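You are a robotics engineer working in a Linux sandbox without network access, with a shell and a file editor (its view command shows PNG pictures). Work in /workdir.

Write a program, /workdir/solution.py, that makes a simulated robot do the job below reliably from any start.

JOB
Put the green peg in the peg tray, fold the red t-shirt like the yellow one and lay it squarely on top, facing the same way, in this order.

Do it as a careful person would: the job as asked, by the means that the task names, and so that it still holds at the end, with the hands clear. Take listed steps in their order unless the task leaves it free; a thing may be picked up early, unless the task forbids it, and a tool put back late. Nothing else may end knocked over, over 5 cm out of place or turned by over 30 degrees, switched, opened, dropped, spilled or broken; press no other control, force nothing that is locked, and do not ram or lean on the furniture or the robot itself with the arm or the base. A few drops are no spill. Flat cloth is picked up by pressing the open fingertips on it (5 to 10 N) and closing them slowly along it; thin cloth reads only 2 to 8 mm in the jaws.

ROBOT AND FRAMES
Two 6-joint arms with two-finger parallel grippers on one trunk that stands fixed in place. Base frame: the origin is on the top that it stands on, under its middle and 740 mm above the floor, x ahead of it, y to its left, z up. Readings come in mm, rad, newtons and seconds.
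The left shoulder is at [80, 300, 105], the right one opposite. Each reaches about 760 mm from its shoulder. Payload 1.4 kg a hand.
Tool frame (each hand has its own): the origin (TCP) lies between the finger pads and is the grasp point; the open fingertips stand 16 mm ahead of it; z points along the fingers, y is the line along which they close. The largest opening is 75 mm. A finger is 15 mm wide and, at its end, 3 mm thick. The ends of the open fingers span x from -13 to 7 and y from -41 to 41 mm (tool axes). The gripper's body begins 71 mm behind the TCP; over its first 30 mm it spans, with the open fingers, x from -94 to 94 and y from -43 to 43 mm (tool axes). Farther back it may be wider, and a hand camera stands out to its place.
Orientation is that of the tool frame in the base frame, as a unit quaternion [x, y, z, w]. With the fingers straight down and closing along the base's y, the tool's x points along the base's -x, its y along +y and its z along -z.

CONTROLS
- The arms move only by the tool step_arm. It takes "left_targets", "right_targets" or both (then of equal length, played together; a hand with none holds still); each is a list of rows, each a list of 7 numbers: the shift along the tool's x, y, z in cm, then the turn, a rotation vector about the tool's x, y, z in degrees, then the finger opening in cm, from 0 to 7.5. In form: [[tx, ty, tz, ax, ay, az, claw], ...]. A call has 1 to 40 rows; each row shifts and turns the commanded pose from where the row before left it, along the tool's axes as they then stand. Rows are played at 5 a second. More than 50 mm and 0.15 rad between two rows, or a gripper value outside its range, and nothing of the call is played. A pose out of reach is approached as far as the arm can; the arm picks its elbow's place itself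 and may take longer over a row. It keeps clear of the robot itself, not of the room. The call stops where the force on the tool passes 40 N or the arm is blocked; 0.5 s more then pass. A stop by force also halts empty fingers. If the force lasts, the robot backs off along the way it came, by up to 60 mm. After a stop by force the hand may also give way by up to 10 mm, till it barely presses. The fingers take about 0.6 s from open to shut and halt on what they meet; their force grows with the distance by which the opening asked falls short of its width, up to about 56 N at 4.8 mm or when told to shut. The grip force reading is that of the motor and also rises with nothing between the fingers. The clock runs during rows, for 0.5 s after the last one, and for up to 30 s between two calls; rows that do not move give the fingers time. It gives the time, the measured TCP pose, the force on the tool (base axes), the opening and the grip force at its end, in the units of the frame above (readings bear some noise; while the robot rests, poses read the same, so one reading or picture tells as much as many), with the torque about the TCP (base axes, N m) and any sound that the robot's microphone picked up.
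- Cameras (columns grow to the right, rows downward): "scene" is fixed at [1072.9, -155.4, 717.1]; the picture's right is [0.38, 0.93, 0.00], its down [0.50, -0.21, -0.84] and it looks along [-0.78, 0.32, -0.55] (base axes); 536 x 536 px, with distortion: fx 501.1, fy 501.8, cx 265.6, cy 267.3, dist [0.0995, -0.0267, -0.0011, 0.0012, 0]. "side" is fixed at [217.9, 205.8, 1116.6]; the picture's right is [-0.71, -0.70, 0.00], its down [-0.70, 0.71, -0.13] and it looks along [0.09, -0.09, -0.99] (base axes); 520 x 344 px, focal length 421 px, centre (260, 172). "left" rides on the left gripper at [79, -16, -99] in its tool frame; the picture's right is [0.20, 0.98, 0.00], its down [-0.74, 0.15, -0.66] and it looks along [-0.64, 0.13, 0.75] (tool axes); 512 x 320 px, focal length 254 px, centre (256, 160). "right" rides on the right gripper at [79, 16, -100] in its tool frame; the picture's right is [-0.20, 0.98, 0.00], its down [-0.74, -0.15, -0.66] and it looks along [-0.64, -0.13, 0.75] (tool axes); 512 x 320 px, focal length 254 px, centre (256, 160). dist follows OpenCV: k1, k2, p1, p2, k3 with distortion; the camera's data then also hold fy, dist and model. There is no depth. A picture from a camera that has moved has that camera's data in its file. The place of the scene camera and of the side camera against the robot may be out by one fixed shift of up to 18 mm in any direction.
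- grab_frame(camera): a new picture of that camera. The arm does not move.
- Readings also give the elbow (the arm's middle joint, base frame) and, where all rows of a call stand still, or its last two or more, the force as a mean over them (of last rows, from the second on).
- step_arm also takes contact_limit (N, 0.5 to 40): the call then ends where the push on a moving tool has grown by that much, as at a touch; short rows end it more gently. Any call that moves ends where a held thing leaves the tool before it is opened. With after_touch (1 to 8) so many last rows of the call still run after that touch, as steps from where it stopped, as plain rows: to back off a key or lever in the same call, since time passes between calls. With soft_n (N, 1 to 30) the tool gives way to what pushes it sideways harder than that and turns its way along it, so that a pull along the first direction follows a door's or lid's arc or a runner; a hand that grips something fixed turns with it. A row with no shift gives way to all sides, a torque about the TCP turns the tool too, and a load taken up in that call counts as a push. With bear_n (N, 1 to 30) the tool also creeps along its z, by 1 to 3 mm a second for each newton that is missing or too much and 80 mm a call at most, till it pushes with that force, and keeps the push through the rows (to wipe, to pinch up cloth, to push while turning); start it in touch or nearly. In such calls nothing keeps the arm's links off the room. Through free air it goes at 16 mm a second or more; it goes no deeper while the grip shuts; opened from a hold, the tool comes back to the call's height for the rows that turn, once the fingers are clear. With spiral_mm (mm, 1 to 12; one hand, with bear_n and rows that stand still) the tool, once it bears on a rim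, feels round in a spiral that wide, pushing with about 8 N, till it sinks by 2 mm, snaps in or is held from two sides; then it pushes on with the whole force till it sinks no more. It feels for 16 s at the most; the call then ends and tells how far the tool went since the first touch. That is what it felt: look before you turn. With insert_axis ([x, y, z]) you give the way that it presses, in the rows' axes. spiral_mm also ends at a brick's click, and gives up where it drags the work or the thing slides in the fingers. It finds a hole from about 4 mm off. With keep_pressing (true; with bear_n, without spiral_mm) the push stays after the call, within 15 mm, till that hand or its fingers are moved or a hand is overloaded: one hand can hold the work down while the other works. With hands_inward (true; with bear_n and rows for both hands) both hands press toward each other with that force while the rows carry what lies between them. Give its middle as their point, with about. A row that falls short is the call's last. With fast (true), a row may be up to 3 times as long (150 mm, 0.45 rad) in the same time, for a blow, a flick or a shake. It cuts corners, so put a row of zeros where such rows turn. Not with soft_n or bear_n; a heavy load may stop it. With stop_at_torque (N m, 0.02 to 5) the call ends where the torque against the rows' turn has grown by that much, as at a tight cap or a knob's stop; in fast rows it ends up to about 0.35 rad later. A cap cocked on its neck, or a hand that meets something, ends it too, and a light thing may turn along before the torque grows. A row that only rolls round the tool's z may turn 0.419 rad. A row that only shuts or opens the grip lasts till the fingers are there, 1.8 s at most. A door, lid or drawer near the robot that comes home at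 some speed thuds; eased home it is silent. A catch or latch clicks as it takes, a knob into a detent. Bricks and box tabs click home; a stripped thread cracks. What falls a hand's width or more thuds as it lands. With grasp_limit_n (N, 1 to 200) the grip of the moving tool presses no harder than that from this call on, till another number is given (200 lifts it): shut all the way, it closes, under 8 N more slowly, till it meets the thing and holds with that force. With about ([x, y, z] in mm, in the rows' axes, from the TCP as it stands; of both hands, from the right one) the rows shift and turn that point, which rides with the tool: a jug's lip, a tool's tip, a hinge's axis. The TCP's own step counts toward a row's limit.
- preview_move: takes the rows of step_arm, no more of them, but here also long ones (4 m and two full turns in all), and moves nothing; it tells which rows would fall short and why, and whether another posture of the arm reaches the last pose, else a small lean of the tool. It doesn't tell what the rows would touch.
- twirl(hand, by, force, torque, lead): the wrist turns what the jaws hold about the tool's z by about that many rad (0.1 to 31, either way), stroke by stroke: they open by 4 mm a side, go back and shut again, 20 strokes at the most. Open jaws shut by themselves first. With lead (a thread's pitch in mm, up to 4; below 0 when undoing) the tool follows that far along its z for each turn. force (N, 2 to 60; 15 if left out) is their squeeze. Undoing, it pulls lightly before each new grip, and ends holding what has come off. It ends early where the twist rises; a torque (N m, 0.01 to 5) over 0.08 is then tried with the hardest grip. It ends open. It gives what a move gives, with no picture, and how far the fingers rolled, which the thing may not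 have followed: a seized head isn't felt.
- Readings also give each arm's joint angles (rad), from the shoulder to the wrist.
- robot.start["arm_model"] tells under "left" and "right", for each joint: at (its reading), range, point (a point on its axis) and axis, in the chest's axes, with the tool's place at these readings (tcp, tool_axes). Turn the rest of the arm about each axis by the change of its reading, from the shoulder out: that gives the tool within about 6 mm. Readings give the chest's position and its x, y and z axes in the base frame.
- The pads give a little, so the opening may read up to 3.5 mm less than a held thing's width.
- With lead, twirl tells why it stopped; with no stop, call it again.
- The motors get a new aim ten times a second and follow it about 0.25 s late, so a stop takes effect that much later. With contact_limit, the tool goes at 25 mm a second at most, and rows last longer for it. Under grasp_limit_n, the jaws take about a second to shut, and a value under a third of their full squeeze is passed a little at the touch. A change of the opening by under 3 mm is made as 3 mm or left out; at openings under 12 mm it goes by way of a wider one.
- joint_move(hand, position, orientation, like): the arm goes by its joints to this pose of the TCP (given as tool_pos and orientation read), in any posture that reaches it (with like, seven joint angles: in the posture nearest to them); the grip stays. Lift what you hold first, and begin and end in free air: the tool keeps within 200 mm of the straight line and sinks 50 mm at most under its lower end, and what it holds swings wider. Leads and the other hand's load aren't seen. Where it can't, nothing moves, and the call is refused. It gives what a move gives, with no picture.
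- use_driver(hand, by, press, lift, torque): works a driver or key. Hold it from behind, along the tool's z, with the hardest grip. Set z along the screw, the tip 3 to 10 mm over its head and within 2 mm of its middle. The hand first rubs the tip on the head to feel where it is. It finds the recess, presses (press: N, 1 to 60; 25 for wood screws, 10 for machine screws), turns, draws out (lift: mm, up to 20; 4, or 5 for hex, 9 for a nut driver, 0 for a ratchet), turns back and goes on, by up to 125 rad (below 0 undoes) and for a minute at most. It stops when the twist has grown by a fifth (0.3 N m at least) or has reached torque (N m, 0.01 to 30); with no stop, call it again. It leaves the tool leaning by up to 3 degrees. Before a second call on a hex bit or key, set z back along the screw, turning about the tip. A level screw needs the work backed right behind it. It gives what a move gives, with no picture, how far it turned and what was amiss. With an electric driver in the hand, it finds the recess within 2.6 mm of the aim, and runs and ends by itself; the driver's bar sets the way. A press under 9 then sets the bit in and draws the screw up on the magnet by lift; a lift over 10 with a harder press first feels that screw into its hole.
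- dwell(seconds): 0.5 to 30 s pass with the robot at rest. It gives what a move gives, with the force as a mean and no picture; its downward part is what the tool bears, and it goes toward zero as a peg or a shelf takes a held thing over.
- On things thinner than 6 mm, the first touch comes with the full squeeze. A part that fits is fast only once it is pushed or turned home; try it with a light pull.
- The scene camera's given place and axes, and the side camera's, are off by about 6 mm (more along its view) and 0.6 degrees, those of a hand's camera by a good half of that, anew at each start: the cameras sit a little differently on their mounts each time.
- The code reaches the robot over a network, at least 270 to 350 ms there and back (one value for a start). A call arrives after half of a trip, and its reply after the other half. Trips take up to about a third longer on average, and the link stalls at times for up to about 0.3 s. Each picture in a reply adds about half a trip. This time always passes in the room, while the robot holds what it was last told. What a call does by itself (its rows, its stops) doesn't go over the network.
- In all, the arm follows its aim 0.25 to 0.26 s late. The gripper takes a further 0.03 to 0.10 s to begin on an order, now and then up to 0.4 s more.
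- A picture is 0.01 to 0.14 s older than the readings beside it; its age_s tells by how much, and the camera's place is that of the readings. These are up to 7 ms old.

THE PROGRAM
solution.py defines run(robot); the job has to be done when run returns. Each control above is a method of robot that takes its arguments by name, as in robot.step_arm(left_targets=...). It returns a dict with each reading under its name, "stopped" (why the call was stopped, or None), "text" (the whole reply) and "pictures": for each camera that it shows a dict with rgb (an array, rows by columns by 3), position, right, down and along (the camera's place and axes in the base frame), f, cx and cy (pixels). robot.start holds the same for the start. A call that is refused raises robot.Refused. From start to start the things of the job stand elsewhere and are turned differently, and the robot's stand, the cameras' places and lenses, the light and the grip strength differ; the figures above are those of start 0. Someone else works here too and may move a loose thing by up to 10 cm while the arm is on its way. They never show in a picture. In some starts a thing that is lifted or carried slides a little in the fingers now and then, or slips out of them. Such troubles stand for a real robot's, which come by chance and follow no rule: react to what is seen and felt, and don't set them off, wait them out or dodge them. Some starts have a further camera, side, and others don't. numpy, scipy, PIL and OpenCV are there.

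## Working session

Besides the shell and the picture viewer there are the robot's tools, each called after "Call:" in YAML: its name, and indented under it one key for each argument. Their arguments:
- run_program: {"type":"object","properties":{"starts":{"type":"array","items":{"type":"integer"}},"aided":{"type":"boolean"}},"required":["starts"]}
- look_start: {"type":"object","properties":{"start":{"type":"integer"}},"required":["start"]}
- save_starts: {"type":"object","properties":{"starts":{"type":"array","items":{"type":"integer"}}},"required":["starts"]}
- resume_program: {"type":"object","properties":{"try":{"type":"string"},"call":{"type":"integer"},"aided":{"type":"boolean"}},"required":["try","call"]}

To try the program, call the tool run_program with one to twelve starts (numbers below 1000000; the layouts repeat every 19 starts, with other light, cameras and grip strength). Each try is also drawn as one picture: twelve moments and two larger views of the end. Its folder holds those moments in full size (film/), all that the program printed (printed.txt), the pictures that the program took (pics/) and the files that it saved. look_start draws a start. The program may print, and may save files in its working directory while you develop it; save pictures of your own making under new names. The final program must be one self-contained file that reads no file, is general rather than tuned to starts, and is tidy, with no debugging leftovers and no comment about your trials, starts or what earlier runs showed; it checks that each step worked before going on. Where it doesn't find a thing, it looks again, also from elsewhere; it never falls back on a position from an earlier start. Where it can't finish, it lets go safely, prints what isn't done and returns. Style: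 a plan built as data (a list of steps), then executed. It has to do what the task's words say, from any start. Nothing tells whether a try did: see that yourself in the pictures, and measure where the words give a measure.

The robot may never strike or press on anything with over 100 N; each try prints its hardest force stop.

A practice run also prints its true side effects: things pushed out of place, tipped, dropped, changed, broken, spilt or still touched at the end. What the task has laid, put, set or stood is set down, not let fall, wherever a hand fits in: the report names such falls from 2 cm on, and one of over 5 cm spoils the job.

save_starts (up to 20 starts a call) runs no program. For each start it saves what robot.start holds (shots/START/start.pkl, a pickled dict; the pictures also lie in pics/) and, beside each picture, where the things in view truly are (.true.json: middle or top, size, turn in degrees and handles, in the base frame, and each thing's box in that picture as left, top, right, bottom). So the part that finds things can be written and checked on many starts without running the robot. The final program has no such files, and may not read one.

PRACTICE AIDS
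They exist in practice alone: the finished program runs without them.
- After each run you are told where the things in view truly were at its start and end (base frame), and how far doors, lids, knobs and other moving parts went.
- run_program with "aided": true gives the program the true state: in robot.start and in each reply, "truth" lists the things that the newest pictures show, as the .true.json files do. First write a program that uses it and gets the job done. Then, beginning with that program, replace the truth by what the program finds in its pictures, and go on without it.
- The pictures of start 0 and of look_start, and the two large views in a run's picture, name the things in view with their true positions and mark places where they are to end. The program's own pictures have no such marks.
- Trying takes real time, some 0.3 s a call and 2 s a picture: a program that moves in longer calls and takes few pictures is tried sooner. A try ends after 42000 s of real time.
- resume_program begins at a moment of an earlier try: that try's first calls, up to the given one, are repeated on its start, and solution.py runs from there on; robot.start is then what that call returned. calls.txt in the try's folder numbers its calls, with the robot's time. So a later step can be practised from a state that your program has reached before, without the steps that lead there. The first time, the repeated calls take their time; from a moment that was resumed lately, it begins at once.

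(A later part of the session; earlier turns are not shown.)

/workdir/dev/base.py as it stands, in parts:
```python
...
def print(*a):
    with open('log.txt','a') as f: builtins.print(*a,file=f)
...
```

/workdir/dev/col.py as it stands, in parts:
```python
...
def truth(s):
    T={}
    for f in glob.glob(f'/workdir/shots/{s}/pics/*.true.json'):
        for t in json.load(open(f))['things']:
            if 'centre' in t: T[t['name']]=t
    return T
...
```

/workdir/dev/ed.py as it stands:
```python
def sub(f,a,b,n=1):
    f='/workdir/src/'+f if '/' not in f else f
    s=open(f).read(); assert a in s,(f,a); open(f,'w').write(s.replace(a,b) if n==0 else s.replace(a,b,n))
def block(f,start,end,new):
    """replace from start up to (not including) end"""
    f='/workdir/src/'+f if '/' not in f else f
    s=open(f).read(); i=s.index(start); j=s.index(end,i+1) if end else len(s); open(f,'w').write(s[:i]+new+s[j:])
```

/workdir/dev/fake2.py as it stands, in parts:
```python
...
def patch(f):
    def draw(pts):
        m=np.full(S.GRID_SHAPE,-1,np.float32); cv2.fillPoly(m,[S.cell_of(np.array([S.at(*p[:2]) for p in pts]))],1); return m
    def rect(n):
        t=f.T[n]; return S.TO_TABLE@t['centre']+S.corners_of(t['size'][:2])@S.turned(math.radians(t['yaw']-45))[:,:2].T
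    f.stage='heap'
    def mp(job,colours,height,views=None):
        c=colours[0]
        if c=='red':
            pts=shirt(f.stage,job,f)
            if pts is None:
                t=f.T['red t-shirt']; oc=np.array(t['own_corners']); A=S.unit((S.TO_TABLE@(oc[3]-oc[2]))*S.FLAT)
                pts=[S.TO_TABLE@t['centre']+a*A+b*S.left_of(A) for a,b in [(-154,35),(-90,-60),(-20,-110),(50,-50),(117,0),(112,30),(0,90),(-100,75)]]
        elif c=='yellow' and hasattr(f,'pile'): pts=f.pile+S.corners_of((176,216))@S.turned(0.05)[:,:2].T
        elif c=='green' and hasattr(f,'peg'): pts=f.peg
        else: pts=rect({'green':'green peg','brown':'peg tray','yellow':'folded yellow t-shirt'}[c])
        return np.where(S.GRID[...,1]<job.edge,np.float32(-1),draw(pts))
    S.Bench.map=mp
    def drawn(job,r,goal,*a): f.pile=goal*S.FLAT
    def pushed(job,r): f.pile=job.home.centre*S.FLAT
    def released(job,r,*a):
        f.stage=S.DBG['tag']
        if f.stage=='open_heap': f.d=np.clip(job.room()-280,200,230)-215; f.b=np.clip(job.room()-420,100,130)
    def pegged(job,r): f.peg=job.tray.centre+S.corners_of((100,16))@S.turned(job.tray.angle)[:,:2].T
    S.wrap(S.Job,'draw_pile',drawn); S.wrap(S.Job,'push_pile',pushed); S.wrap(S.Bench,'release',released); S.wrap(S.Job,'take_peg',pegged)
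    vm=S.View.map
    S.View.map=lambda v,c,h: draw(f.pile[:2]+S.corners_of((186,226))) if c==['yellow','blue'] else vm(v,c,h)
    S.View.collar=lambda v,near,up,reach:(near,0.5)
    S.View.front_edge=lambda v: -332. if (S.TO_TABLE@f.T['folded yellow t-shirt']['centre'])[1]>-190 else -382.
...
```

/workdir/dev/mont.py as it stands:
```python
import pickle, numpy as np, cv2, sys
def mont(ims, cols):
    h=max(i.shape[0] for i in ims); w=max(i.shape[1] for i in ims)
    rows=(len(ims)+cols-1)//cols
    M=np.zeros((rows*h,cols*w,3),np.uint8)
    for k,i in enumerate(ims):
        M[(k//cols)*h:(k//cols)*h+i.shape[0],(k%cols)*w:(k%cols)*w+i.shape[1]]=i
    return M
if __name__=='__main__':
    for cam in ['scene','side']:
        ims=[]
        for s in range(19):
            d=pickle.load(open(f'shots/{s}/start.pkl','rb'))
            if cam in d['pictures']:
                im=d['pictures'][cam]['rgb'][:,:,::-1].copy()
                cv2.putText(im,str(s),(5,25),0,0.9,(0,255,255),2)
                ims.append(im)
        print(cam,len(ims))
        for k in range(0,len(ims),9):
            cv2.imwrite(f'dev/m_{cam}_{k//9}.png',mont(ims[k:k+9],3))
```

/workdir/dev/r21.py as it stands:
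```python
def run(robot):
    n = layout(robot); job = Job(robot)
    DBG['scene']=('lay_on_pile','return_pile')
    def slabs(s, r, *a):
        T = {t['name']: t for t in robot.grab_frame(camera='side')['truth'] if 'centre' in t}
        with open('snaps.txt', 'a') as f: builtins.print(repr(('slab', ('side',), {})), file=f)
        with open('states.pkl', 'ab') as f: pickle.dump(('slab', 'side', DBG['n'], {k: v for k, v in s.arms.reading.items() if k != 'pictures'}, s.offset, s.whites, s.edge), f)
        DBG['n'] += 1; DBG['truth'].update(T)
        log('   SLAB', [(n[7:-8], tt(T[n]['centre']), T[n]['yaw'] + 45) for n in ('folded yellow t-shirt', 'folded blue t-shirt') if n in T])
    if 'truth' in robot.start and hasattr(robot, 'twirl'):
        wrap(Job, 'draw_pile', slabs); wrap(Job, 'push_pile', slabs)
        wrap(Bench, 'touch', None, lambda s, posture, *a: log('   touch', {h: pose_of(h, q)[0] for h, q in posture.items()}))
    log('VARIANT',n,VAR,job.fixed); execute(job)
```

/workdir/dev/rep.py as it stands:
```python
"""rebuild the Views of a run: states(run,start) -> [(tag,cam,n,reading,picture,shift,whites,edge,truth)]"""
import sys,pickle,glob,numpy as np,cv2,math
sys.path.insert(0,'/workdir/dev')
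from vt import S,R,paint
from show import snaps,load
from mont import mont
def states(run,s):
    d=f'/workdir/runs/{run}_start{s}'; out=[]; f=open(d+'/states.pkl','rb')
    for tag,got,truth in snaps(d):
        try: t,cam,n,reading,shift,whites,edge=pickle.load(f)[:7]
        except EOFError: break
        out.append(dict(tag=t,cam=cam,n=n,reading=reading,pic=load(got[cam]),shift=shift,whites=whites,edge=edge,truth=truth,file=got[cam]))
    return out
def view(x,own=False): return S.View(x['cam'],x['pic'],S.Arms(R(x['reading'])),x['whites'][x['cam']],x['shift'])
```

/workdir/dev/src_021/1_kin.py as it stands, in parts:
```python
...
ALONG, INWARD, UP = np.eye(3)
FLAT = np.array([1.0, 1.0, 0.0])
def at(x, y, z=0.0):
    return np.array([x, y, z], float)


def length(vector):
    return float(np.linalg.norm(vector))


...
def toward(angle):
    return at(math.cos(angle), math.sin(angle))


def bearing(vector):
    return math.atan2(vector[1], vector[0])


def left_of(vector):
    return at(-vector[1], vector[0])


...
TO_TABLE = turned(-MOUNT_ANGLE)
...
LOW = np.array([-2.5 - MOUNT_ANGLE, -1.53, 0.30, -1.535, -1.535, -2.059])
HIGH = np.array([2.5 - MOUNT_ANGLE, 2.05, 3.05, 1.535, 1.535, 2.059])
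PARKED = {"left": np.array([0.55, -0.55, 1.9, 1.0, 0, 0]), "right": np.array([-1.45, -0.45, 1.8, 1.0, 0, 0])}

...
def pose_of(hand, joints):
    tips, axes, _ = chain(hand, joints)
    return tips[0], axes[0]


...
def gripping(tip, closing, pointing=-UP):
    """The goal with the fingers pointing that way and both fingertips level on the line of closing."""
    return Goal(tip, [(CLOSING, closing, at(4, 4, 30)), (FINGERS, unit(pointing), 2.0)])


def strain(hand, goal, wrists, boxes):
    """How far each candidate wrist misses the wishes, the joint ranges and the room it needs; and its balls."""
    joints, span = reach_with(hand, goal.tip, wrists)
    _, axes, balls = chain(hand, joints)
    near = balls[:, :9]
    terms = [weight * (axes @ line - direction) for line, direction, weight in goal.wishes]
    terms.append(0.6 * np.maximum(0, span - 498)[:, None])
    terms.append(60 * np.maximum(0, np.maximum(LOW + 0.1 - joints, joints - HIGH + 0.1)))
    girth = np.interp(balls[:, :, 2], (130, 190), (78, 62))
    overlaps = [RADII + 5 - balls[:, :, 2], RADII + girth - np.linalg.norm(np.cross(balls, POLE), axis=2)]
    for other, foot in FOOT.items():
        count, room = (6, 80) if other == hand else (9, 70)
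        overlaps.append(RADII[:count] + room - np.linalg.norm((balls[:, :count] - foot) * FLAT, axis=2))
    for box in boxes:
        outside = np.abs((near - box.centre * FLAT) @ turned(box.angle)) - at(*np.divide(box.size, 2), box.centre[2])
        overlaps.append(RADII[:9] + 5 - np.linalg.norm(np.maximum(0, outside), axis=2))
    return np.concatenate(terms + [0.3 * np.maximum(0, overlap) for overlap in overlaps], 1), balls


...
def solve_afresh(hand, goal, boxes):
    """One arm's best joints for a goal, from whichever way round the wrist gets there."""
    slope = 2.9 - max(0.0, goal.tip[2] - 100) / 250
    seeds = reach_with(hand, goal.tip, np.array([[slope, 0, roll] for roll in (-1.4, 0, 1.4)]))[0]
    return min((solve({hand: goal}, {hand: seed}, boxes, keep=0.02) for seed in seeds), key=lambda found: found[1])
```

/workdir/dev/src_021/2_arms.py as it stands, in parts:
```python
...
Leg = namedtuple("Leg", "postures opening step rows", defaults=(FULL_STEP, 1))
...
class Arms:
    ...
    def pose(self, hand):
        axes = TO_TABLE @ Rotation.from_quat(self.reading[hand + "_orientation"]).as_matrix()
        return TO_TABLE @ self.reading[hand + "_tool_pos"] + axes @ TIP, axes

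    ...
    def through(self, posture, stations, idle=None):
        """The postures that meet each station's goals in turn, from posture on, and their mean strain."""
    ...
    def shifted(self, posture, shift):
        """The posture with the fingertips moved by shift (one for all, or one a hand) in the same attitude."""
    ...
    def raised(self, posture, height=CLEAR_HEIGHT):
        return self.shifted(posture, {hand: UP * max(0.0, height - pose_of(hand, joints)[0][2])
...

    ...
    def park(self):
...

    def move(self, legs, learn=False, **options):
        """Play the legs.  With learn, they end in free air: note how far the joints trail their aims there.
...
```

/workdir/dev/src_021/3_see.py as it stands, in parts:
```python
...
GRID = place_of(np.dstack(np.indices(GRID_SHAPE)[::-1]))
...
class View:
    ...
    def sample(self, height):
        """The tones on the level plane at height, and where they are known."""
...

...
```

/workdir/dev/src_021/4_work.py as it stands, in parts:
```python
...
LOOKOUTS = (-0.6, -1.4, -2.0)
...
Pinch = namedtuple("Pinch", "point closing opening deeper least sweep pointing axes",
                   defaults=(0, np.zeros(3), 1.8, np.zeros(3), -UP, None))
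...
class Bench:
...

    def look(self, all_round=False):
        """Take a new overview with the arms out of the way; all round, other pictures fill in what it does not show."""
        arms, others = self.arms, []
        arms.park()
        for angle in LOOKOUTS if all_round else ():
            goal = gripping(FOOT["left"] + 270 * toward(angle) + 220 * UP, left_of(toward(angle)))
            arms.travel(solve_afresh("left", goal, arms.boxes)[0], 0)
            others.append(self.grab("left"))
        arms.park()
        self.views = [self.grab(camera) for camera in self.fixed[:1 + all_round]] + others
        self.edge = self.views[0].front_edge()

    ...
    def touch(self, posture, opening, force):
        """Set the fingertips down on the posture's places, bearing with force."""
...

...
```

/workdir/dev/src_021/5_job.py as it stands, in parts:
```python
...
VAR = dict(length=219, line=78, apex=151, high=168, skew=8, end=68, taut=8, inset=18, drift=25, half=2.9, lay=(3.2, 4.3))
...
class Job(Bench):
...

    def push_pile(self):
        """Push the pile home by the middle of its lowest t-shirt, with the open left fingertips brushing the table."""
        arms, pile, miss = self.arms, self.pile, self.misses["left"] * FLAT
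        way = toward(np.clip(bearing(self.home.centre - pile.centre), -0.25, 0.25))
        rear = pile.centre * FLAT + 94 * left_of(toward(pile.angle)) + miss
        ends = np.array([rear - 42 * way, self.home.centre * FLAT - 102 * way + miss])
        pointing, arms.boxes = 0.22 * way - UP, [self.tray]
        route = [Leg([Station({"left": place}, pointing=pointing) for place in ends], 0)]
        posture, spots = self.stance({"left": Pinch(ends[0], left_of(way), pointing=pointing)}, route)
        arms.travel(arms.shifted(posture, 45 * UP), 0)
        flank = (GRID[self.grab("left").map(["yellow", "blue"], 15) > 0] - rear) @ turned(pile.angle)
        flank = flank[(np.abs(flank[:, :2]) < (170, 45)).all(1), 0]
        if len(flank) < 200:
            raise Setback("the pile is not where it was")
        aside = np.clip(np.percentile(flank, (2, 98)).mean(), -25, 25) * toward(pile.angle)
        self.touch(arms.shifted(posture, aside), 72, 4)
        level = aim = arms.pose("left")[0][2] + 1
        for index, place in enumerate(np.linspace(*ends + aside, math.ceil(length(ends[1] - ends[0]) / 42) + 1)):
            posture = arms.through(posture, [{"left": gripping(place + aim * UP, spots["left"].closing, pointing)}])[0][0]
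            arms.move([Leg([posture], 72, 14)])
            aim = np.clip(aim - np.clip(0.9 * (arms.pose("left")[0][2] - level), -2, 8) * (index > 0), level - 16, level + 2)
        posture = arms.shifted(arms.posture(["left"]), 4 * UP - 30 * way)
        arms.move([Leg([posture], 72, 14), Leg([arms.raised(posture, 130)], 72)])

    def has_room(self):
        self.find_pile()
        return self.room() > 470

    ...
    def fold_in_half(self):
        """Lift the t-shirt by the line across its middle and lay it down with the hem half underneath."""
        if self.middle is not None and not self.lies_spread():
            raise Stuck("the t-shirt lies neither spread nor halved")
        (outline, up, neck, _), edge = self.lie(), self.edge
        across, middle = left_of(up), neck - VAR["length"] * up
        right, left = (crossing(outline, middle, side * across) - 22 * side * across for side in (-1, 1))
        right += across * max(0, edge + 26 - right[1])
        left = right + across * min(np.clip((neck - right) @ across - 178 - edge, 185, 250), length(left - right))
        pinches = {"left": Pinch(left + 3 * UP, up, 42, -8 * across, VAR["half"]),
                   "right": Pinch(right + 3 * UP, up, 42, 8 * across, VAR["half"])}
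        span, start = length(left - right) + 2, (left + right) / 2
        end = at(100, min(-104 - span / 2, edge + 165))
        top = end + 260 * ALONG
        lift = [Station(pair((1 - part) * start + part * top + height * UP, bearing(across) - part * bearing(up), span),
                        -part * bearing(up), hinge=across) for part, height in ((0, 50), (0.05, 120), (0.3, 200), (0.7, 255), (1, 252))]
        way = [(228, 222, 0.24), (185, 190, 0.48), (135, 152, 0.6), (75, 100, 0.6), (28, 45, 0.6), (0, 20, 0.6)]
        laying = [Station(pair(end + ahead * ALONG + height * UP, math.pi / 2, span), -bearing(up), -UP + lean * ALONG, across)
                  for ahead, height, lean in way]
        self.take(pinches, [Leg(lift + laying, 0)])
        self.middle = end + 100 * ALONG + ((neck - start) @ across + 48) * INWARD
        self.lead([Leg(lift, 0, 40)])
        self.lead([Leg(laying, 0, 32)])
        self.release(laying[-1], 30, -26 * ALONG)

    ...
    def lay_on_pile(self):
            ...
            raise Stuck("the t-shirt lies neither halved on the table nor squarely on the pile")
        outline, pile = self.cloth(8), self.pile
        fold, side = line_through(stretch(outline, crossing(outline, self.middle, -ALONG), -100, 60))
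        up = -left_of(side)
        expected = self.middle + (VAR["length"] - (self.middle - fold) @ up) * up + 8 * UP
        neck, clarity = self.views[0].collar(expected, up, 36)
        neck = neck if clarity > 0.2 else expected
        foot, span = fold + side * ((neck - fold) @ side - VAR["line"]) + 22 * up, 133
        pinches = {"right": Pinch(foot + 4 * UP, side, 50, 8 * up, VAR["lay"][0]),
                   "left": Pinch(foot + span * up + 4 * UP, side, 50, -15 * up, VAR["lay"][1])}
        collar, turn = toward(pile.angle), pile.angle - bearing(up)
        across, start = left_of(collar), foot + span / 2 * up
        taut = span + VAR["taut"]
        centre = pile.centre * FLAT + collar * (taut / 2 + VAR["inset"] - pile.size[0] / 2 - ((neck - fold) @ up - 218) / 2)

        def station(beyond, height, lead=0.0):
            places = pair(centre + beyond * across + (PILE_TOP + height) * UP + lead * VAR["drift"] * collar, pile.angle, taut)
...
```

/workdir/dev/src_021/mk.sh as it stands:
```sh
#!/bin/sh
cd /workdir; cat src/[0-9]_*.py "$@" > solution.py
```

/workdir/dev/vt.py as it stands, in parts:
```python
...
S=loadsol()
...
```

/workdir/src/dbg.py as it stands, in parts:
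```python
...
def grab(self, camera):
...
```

```bash
cd /workdir; for d in runs/020_*; do echo "$d: $(grep -h '   pile' $d/log.txt | head -1 | cut -c1-140)"; grep -h "SLAB" $d/log.txt | tail -n +2 | cut -c1-120; done; cat > dev/t23.py <<'EOF'
import sys; sys.path.insert(0,'/workdir/dev')
from rep import *
from col import truth
for n in range(19):
    T=truth(n); print(n,[((S.TO_TABLE@T[k]['centre']).round().tolist()[:2],T[k]['yaw']+45) for k in ('folded yellow t-shirt','folded blue t-shirt') if k in T])
EOF
python3 dev/t23.py
```

```text
runs/020_start100:    pile [ 622. -166.   39.] 98 true []
   SLAB [('yellow', [595, -188, 31], 89.0), ('blue', [595, -190, 10], 87.0)]
runs/020_start101:    pile [ 772. -154.   39.] 98 true []
   SLAB [('yellow', [761, -188, 31], 84.0), ('blue', [745, -189, 10], 82.0)]
runs/020_start102:    pile [ 764. -216.   39.] 98 true [([758, -219, 31], 97.0), ([750, -218, 10], 95.0)]
   SLAB [('yellow', [749, -189, 31], 103.0), ('blue', [735, -189, 10], 99.0)]
runs/020_start103:    pile [ 784. -154.   39.] 90 true [([792, -158, 31], 91.0), ([789, -160, 10], 88.0)]
   SLAB [('yellow', [789, -147, 31], 94.0), ('blue', [776, -149, 10], 90.0)]
runs/020_start104:    pile [ 742. -208.   39.] 93 true []
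   SLAB [('yellow', [723, -186, 31], 100.0), ('blue', [718, -185, 10], 97.0)]
runs/020_start105:    pile [ 570. -210.   39.] 95 true []
   SLAB [('yellow', [576, -211, 31], 97.0), ('blue', [570, -211, 10], 94.0)]
runs/020_start106:    pile [ 776. -176.   39.] 93 true [([781, -161, 31], 96.0), ([774, -161, 10], 94.0)]
   SLAB [('yellow', [768, -116, 31], 112.0), ('blue', [764, -119, 10], 109.0)]
   SLAB [('yellow', [820, -120, 31], 102.0), ('blue', [783, -117, 10], 105.0)]
runs/020_start109:    pile [ 702. -194.   39.] 96 true []
   SLAB [('yellow', [700, -197, 31], 99.0), ('blue', [692, -195, 10], 96.0)]
runs/020_start113:    pile [ 582. -216.   39.] 94 true []
   SLAB [('yellow', [579, -200, 31], 92.0), ('blue', [576, -202, 10], 89.0)]
runs/020_start95:    pile [ 622. -232.   39.] 91 true []
   SLAB [('yellow', [617, -202, 31], 93.0), ('blue', [619, -208, 10], 93.0)]
   SLAB [('yellow', [638, -205, 31], 85.0), ('blue', [631, -211, 10], 89.0)]
runs/020_start97:    pile [ 732. -220.   39.] 96 true []
   SLAB [('yellow', [713, -195, 31], 101.0), ('blue', [704, -194, 10], 97.0)]
runs/020_start98:    pile [ 754. -168.   39.] 88 true []
   SLAB [('yellow', [761, -146, 31], 110.0), ('blue', [760, -146, 10], 109.0)]
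0 [([635.0, -222.0], 91.0), ([632.0, -223.0], 88.0)]
1 [([592.0, -218.0], 86.0), ([593.0, -221.0], 83.0)]
2 [([717.0, -221.0], 95.0), ([711.0, -220.0], 92.0)]
3 [([764.0, -169.0], 86.0), ([764.0, -170.0], 84.0)]
4 [([692.0, -177.0], 91.0), ([689.0, -179.0], 88.0)]
5 [([601.0, -164.0], 97.0), ([594.0, -164.0], 95.0)]
6 [([765.0, -165.0], 98.0), ([757.0, -165.0], 95.0)]
7 [([758.0, -219.0], 97.0), ([750.0, -218.0], 95.0)]
8 [([792.0, -158.0], 91.0), ([789.0, -160.0], 88.0)]
9 [([737.0, -219.0], 90.0), ([734.0, -221.0], 88.0)]
10 [([576.0, -219.0], 94.0), ([571.0, -218.0], 92.0)]
11 [([781.0, -161.0], 96.0), ([774.0, -161.0], 94.0)]
12 [([649.0, -211.0], 88.0), ([648.0, -212.0], 86.0)]
13 [([621.0, -170.0], 88.0), ([620.0, -170.0], 86.0)]
14 [([703.0, -206.0], 93.0), ([699.0, -206.0], 90.0)]
15 [([571.0, -216.0], 95.0), ([565.0, -216.0], 93.0)]
16 [([600.0, -218.0], 89.0), ([598.0, -220.0], 87.0)]
17 [([457.0, -217.0], 84.0), ([459.0, -218.0], 81.0)]
18 [([583.0, -216.0], 92.0), ([579.0, -218.0], 90.0)]
```

```bash
cd /workdir; python3 dev/fin.py 021
```

```text
 115 LL LR UR UL (-111 -112) ( +88 -110) ( +88  +98) ( -98  +82) neck (  +6 +104 z43) mid ( -5 -13) top 77 yaw 90
 116 LL LR UR UL ( -81 -113) ( +92  -98) ( +88 +104) ( -94  +92) neck (  +4 +111 z43) mid ( +2  -5) top 75 yaw 82
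 118 LL LR UR UL ( -86  -91) (+103  -93) ( +76 +117) ( -73 +123) neck (  -3  +97 z59) mid ( +5  +1) top 81 yaw 88
 119 LL LR UR UL ( -71 -156) ( +85 -110) ( +71 +105) ( -99  +78) neck (  +8 +104 z43) mid (-12 -40) top 88 yaw 90
 120 LL LR UR UL (-105 -115) ( +92  -98) ( +83 +118) (-102  +85) neck (  +8 +119 z41) mid ( -5  -6) top 74 yaw 91
 121 LL LR UR UL ( -74 -106) (+107 -106) (+102  +95) ( -86 +107) neck ( +25  +90 z49) mid (+11 -11) top 80 yaw 97
 125 LL LR UR UL ( -89 -110) ( +82 -102) ( +83 +106) ( -88 +101) neck (  -4 +107 z50) mid ( -4  -6) top 77 yaw 90
 126 LL LR UR UL ( -83 -108) ( +88  -99) ( +82 +110) (-102  +89) neck (  -6 +117 z43) mid ( -5  -2) top 77 yaw 89
 127 LL LR UR UL ( -91 -103) ( +91 -103) ( +83 +109) ( -98 +109) neck (  +9  +99 z62) mid ( -2  -6) top 81 yaw 86
 129 LL LR UR UL ( -92 -108) ( +87 -106) ( +74 +104) (-101  +90) neck (  +1 +103 z45) mid ( -4  -7) top 78 yaw 95
 130 LL LR UR UL ( -86 -127) (+106 -116) ( +95  +87) ( -96  +86) neck ( +12 +102 z43) mid ( +5 -21) top 73 yaw 89
 131 LL LR UR UL ( -76 -126) (+106 -115) ( +88 +110) ( -92 +106) neck ( +13  +67 z50) mid ( +4 -24) top 80 yaw 86
```

View /workdir/dev/o.png

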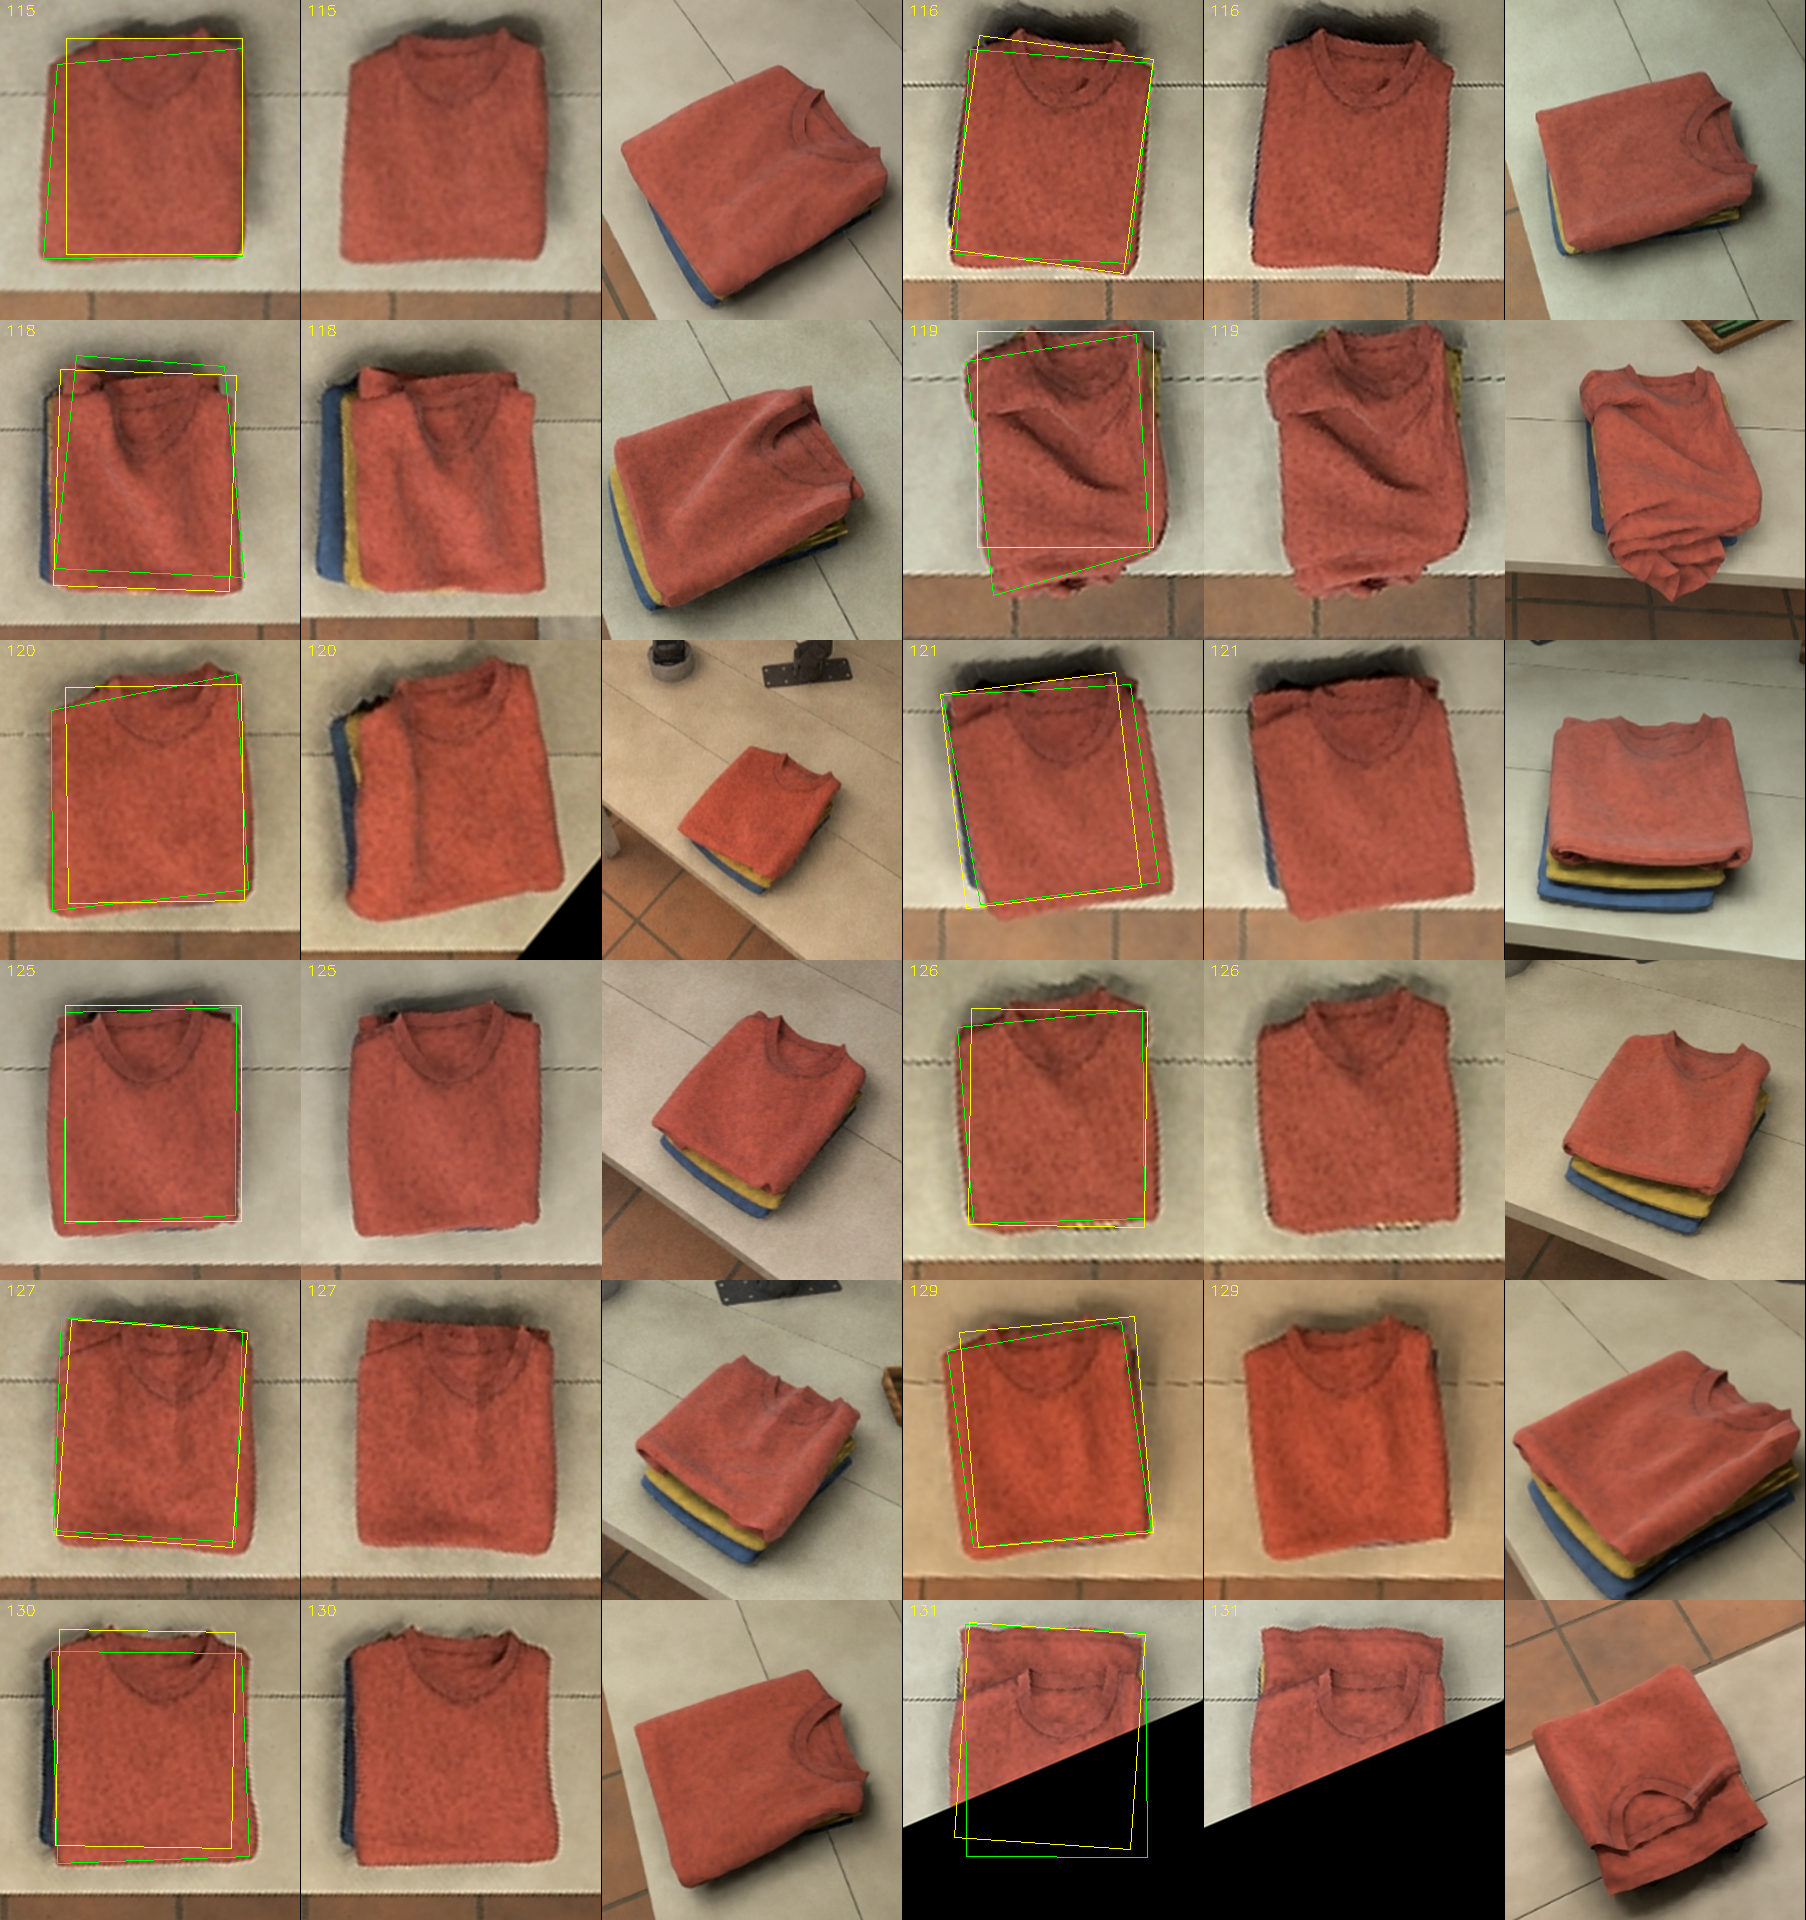

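```bash
cd /workdir; cat > /tmp/e1.py <<'EOF'
import sys; sys.path.insert(0,'/workdir/dev')
from ed import *
block('5_job.py','    def push_pile(self):','    def has_room(self):','''    def push_pile(self):
        """Push the pile home by the middle of its lowest t-shirt, with the open left fingertips brushing the table.

        The camera's side of the hand leads, as only that side is steep enough to pass under the t-shirts above.
        """
        arms, pile, miss = self.arms, self.pile, self.misses["left"] * FLAT
        way = toward(np.clip(bearing(self.home.centre - pile.centre), -0.25, 0.25))
        closing, pointing, arms.boxes = -left_of(way), 0.22 * way - UP, [self.tray]
        start = pile.centre * FLAT + 94 * left_of(toward(pile.angle)) - 42 * way + miss
        posture = solve_afresh("left", gripping(start, closing, pointing), arms.boxes)[0]
        self.touch(posture, 72, 4)
        level = aim = arms.pose("left")[0][2] + 1
        ends = start + 102 * way, self.home.centre * FLAT + miss
        for index, middle in enumerate(np.linspace(*ends, math.ceil(length(ends[1] - ends[0]) / 42) + 1)):
            facing = left_of(pose_of("left", posture["left"])[1][:, 1])
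            posture = arms.through(posture, [{"left": gripping(middle - 102 * facing + aim * UP, closing, pointing)}])[0][0]
            arms.move([Leg([posture], 72, 14)])
            aim = np.clip(aim - np.clip(0.9 * (arms.pose("left")[0][2] - level), -2, 8) * (index > 0), level - 16, level + 2)
        posture = arms.shifted(arms.posture(["left"]), 4 * UP - 30 * way)
        arms.move([Leg([posture], 72, 14), Leg([arms.raised(posture, 130)], 72)])

''')
sub('1_kin.py','np.maximum(LOW + 0.1 - joints, joints - HIGH + 0.1)','np.maximum(LOW + SPARE - joints, joints - HIGH + SPARE)')
sub('1_kin.py','PARKED =','SPARE = np.array([0.1, 0.1, 0.1, 0.1, 0.1, 0.06])\nPARKED =')
sub('5_job.py','''        left = right + across * min(np.clip((neck - right) @ across - 178 - edge, 185, 250), length(left - right))
        pinches = {"left": Pinch(left + 3 * UP, up, 42, -8 * across, VAR["half"]),''','''        beside = (neck - right) @ across
        left = right + across * min(np.clip(beside - 158 - edge, 185, 265), length(left - right))
        pinches = {"left": Pinch(left + 3 * UP, up, 42, least=VAR["half"]),''')
sub('5_job.py','''        end = at(100, min(-104 - span / 2, edge + 165))
''','''        end = at(103, np.clip(edge + 66 + span - beside, -108, -92) - span / 2)
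''')
sub('5_job.py','''        pinches = {"right": Pinch(foot + 4 * UP, side, 50''','''        foot += side * np.clip(self.edge + 30 - min(foot[1], foot[1] + span * up[1]), 0, 14)
        pinches = {"right": Pinch(foot + 4 * UP, side, 50''')
sub('4_work.py','''    def look(self, all_round=False):''','''    def blindness(self, camera):
        """How much of the table's front part a fixed camera does not see, and a little more for a slanted view."""
        view = self.grab(camera)
        return 0.04 * view.axes[2, 2] - view.sample(0)[1][(np.abs(GRID - at(280, -205)) < (240, 145, 1)).all(2)].mean()

    def look(self, all_round=False):''')
sub('4_work.py','''        arms.park()
        for angle in LOOKOUTS''','''        arms.park()
        if not self.views:
            self.fixed = sorted(self.fixed, key=self.blindness)
        for angle in LOOKOUTS''')
EOF
python3 /tmp/e1.py; sed -i "s/    vm=S.View.map/    S.Bench.blindness=lambda job,c: c=='scene'\n    vm=S.View.map/" dev/fake2.py; src/mk.sh src/dbg.py dev/r21.py; python3 dev/fake2.py $(seq 0 18) | grep "WARN\|SETB\|SHORT\|Not done\|Done\|^start" | cut -c1-200 | paste -s -d' ' | fold -w 200; python3 dev/fake2.py -v 5 | awk '/^== fold_in_half/{f=1} /^== fetch_pile/{f=0} f' | grep "hinge\|pinch \| at " | tail -12 | cut -c1-170;  python3 dev/fake2.py -v 3 | awk '/^== return/{f=1} f' | grep " at " | cut -c1-170
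```

```text
Done. start 0 cpu 4.5 clock 203.5 Done. start 1 cpu 4.5 clock 210.9 Done. start 2 cpu 4.5 clock 211.2 Done. start 3 cpu 4.5 clock 203.5 Done. start 4 cpu 4.5 clock 206.2 Done. start 5 cpu 4.6 clock 19
8.4 WARN lay_on_pile CLOSE 65 24 row,ballL,ballR [4, 3, 3] of 11 [array([ 365.2, -105.2,  145.9]), array([ 366.5, -247.5,  143.7])] Done. start 6 cpu 4.7 clock 211.9 Done. start 7 cpu 4.7 clock 211.7 
Done. start 8 cpu 4.7 clock 217.3 Done. start 9 cpu 4.6 clock 207.7 Done. start 10 cpu 4.9 clock 223.3 Done. start 11 cpu 4.5 clock 214.5 Done. start 12 cpu 4.3 clock 199.2 Done. start 13 cpu 4.4 cloc
k 198.9 WARN lay_on_pile CLOSE 67 24 row,ballL,ballR [4, 3, 3] of 11 [array([ 364.4, -105.4,  145.8]), array([ 366.5, -247.4,  143.7])] Done. start 14 cpu 4.3 clock 207.1 Done. start 15 cpu 4.3 clock 
201.6 Done. start 16 cpu 4.4 clock 207.9 Done. start 17 cpu 4.6 clock 214.1 WARN open_heap OWN right [  24.  -252.8  113. ] Done. start 18 cpu 4.4 clock 205.3
     left at [366.1 -92.4 256.1] err [ 3.1 -0.4  4.1] jerr [ 0.1  0.  -0.7 -0.   0.8  0.2] tilt 28 open 5 F [-0.4 -0.1 -0.1]
     right at [ 364.2 -302.   257.8] err [ 1.2 -2.1  5.8] jerr [-0.5  0.  -0.7 -0.   0.8  1.3] tilt 42 open 5 F [-0.5  0.3  0.2]
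   hinge off/tilt [(7, 25), (3, 27), (1, 30), (0, 32), (0, 32), (4, 18)]
     left at [101.7 -92.9  25.3] err [-1.3 -0.9  5.3] jerr [ 0.1 -1.1  0.  -0.  -0.3  0.2] tilt 17 open 5 F [-0.4 -0.1 -0.1]
     right at [ 103.4 -300.1   24.7] err [ 0.4 -0.2  4.7] jerr [-0.4 -1.1  0.2 -0.   0.8 -0.2] tilt 34 open 5 F [-0.5  0.3  0.2]
   hinge off/tilt [(5, 13)]
   hinge off/tilt [(6, 9)]
   hinge off/tilt [(5, 14), (2, 18)]
     left at [ 73.  -74.1 129.4] err [3.8 1.9 9.4] jerr [-0.1 -1.1 -0.7  1.6  0.8 -1.3] tilt 19 open 30.0 F [-0.4 -0.1 -0.1]
     right at [  65.7 -316.4  121.6] err [-3.5 -0.4  1.6] jerr [-0.4  0.  -0.7  1.6 -0.3 -0.2] tilt 31 open 30.0 F [-0.5  0.3  0.2]
     left at [475.6 304.6 237.6] err [-1.8 -1.8  4.6] jerr [ 0.1 -1.1  0.  -0.  -0.3  0.2] tilt 46 open 30.0 F [-0.4 -0.1 -0.1]
     right at [-139.6 -530.1  251. ] err [-4.2  7.   5.3] jerr [-0.4 -1.1 -0.7  1.6 -0.3 -0.2] tilt 46 open 30.0 F [-0.5  0.3  0.2]
     left at [ 280.4 -176.9   46.1] err [ 2.3 -0.4  1.1] jerr [-0.   0.   0.  -0.   0.8  0. ] tilt 13 open 72.0 F [-0.9 -1.   0.2]
     left at [ 273.2 -171.3   -9.9] err [-0.4  0.1 -0.2] jerr [ 0.   0.   0.  -0.  -0.1  0. ] tilt 11 open 72.0 F [-0.9 -1.   0.2]
     left at [ 279.1 -176.6   -8.5] err [ 0.9 -0.2  0.4] jerr [-0.  -0.   0.  -0.   0.3  0. ] tilt 13 open 72.0 F [-0.9 -1.   0.2]
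     left at [ 318.1 -178.2   -2.7] err [ 1.  -1.9  6.2] jerr [ 0.2 -1.1  0.  -0.  -0.   0. ] tilt 12 open 72.0 F [-0.9 -1.   0.2]
     left at [ 357.2 -175.9  -14.5] err [ 1.1  0.3 -0. ] jerr [ 0.2  0.   0.  -0.   0.   0. ] tilt 12 open 72.0 F [-0.9 -1.   0.2]
     left at [ 396.1 -177.4  -11.5] err [ 1.  -1.4  1. ] jerr [ 0.2  0.  -0.3 -0.  -0.1  0. ] tilt 12 open 72.0 F [-0.9 -1.   0.2]
     left at [ 435.3 -177.1   -9.4] err [ 1.2 -1.2  1.1] jerr [ 0.2  0.  -0.3 -0.  -0.1  0. ] tilt 12 open 72.0 F [-0.9 -1.   0.2]
     left at [ 474.5 -176.8   -8.9] err [ 1.4 -1.1  1.1] jerr [ 0.2  0.  -0.3  0.  -0.1  0. ] tilt 12 open 72.0 F [-0.9 -1.   0.2]
     left at [ 510.8 -170.2   -9.8] err [-1.3  5.4  0.3] jerr [ 0.2  0.  -0.3  1.6 -0.   0. ] tilt 12 open 72.0 F [-0.9 -1.   0.2]
     left at [ 549.6 -176.4   -9. ] err [-1.6  5.4  0.3] jerr [ 0.2  0.  -0.3  1.6 -0.  -0. ] tilt 12 open 72.0 F [-0.9 -1.   0.2]
     left at [ 588.9 -183.5   -8.9] err [-1.9  5.4  0.4] jerr [ 0.2  0.  -0.3  1.6 -0.  -0. ] tilt 12 open 72.0 F [-0.9 -1.   0.2]
     left at [ 628.6 -189.5   -8.9] err [-2.2  5.5  0.4] jerr [ 0.2  0.  -0.3  1.6 -0.   0. ] tilt 12 open 72.0 F [-0.9 -1.   0.2]
     left at [ 673.6 -199.5   -7.3] err [2.6 1.  2. ] jerr [ 0.2  0.  -0.3 -0.   0.3 -0. ] tilt 21 open 72.0 F [-0.9 -1.   0.2]
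     left at [ 641. -194.  140.] err [-2.5  5.2 10. ] jerr [-0.  -1.1 -0.3  1.6  0.3  0. ] tilt 31 open 72.0 F [-0.9 -1.   0.2]
     left at [475.2 305.3 237.6] err [-2.3 -1.1  4.6] jerr [ 0.2 -1.1  0.  -0.  -0.1 -0.2] tilt 46 open 72.0 F [-0.9 -1.   0.2]
     right at [-135.  -537.   245.6] err [ 0.4  0.  -0.1] jerr [ 0.   0.   0.  -0.   0.1 -0.1] tilt 45 open 32.0 F [ 0.1  1.1 -0.7]
```

```bash
cd /workdir; sed -i "s/^wrap(Bench, 'look', .*/wrap(Bench, 'look', lambda s, r, *a: s.grab('side') if s.fixed[0] == 'scene' else s.grab('scene') if DBG['tag'] in DBG.get('scene', ()) else None)\nwrap(Bench, 'blindness', lambda s, r, c: log('   blind', c, round(r, 3)))/" src/dbg.py; src/mk.sh src/dbg.py dev/r21.py; python3 dev/fake2.py 3 | tail -2
cat > dev/t24.py <<'EOF'
import sys,glob,pickle; sys.path.insert(0,'/workdir/dev')
from rep import *
def bl(v): return 0.04 * v.axes[2, 2] - v.sample(0)[1][(np.abs(S.GRID - S.at(280, -205)) < (240, 145, 1)).all(2)].mean()
for run in ('020','021'):
  for d in sorted(glob.glob(f'/workdir/runs/{run}_start*')):
    s=d.split('start')[1]; st=states(run,s)
    a=[x for x in st if x['cam']=='side' and x['tag']=='lay_on_pile']; b=[x for x in st if x['cam']=='scene' and x['tag']=='lay_on_pile']
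    print(s,[round(bl(view(x[-1])),3) if x else None for x in (a,b)],end='; ')
EOF
python3 dev/t24.py; rm -rf dev/src_022; cp -r src dev/src_022
```

```text
   pile [ 770. -176.   64.] 94 true [([764, -169, 31], 86.0), ([764, -170, 10], 84.0)]
   done? return_pile True
100 [np.float64(-1.039), np.float64(-0.999)]; 101 [np.float64(-1.039), np.float64(-1.032)]; 102 [np.float64(-1.037), np.float64(-0.988)]; 103 [np.float64(-1.04), np.float64(-1.005)]; 104 [np.float64(-1.038), np.float64(-1.028)]; 105 [np.float64(-1.04), np.float64(-1.029)]; 106 [np.float64(-1.038), np.float64(-1.024)]; 109 [np.float64(-1.038), np.float64(-0.953)]; 113 [np.float64(-1.04), np.float64(-1.003)]; 95 [np.float64(-1.04), np.float64(-1.033)]; 97 [np.float64(-1.037), np.float64(-1.032)]; 98 [np.float64(-1.038), np.float64(-1.024)]; 115 [np.float64(-1.038), np.float64(-1.029)]; 116 [np.float64(-1.038), np.float64(-1.031)]; 118 [np.float64(-1.039), np.float64(-1.029)]; 119 [np.float64(-1.039), np.float64(-1.03)]; 120 [np.float64(-1.04), np.float64(-1.031)]; 121 [np.float64(-1.038), np.float64(-1.018)]; 125 [np.float64(-1.04), np.float64(-1.03)]; 126 [np.float64(-1.04), np.float64(-1.023)]; 127 [np.float64(-1.039), np.float64(-1.024)]; 129 [np.float64(-1.04), np.float64(-1.023)]; 130 [np.float64(-1.038), np.float64(-1.032)]; 131 [np.float64(-0.85), np.float64(-1.031)]; 
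```

```bash
cd /workdir; sed -i 's/return 0.04 \* view.axes/return 0.08 * view.axes/' src/4_work.py; src/mk.sh src/dbg.py dev/r21.py; python3 dev/fake2.py 8 | tail -2; rm -rf dev/src_022; cp -r src dev/src_022
```

```text
   pile [ 798. -166.   64.] 94 true [([792, -158, 31], 91.0), ([789, -160, 10], 88.0)]
   done? return_pile True
```

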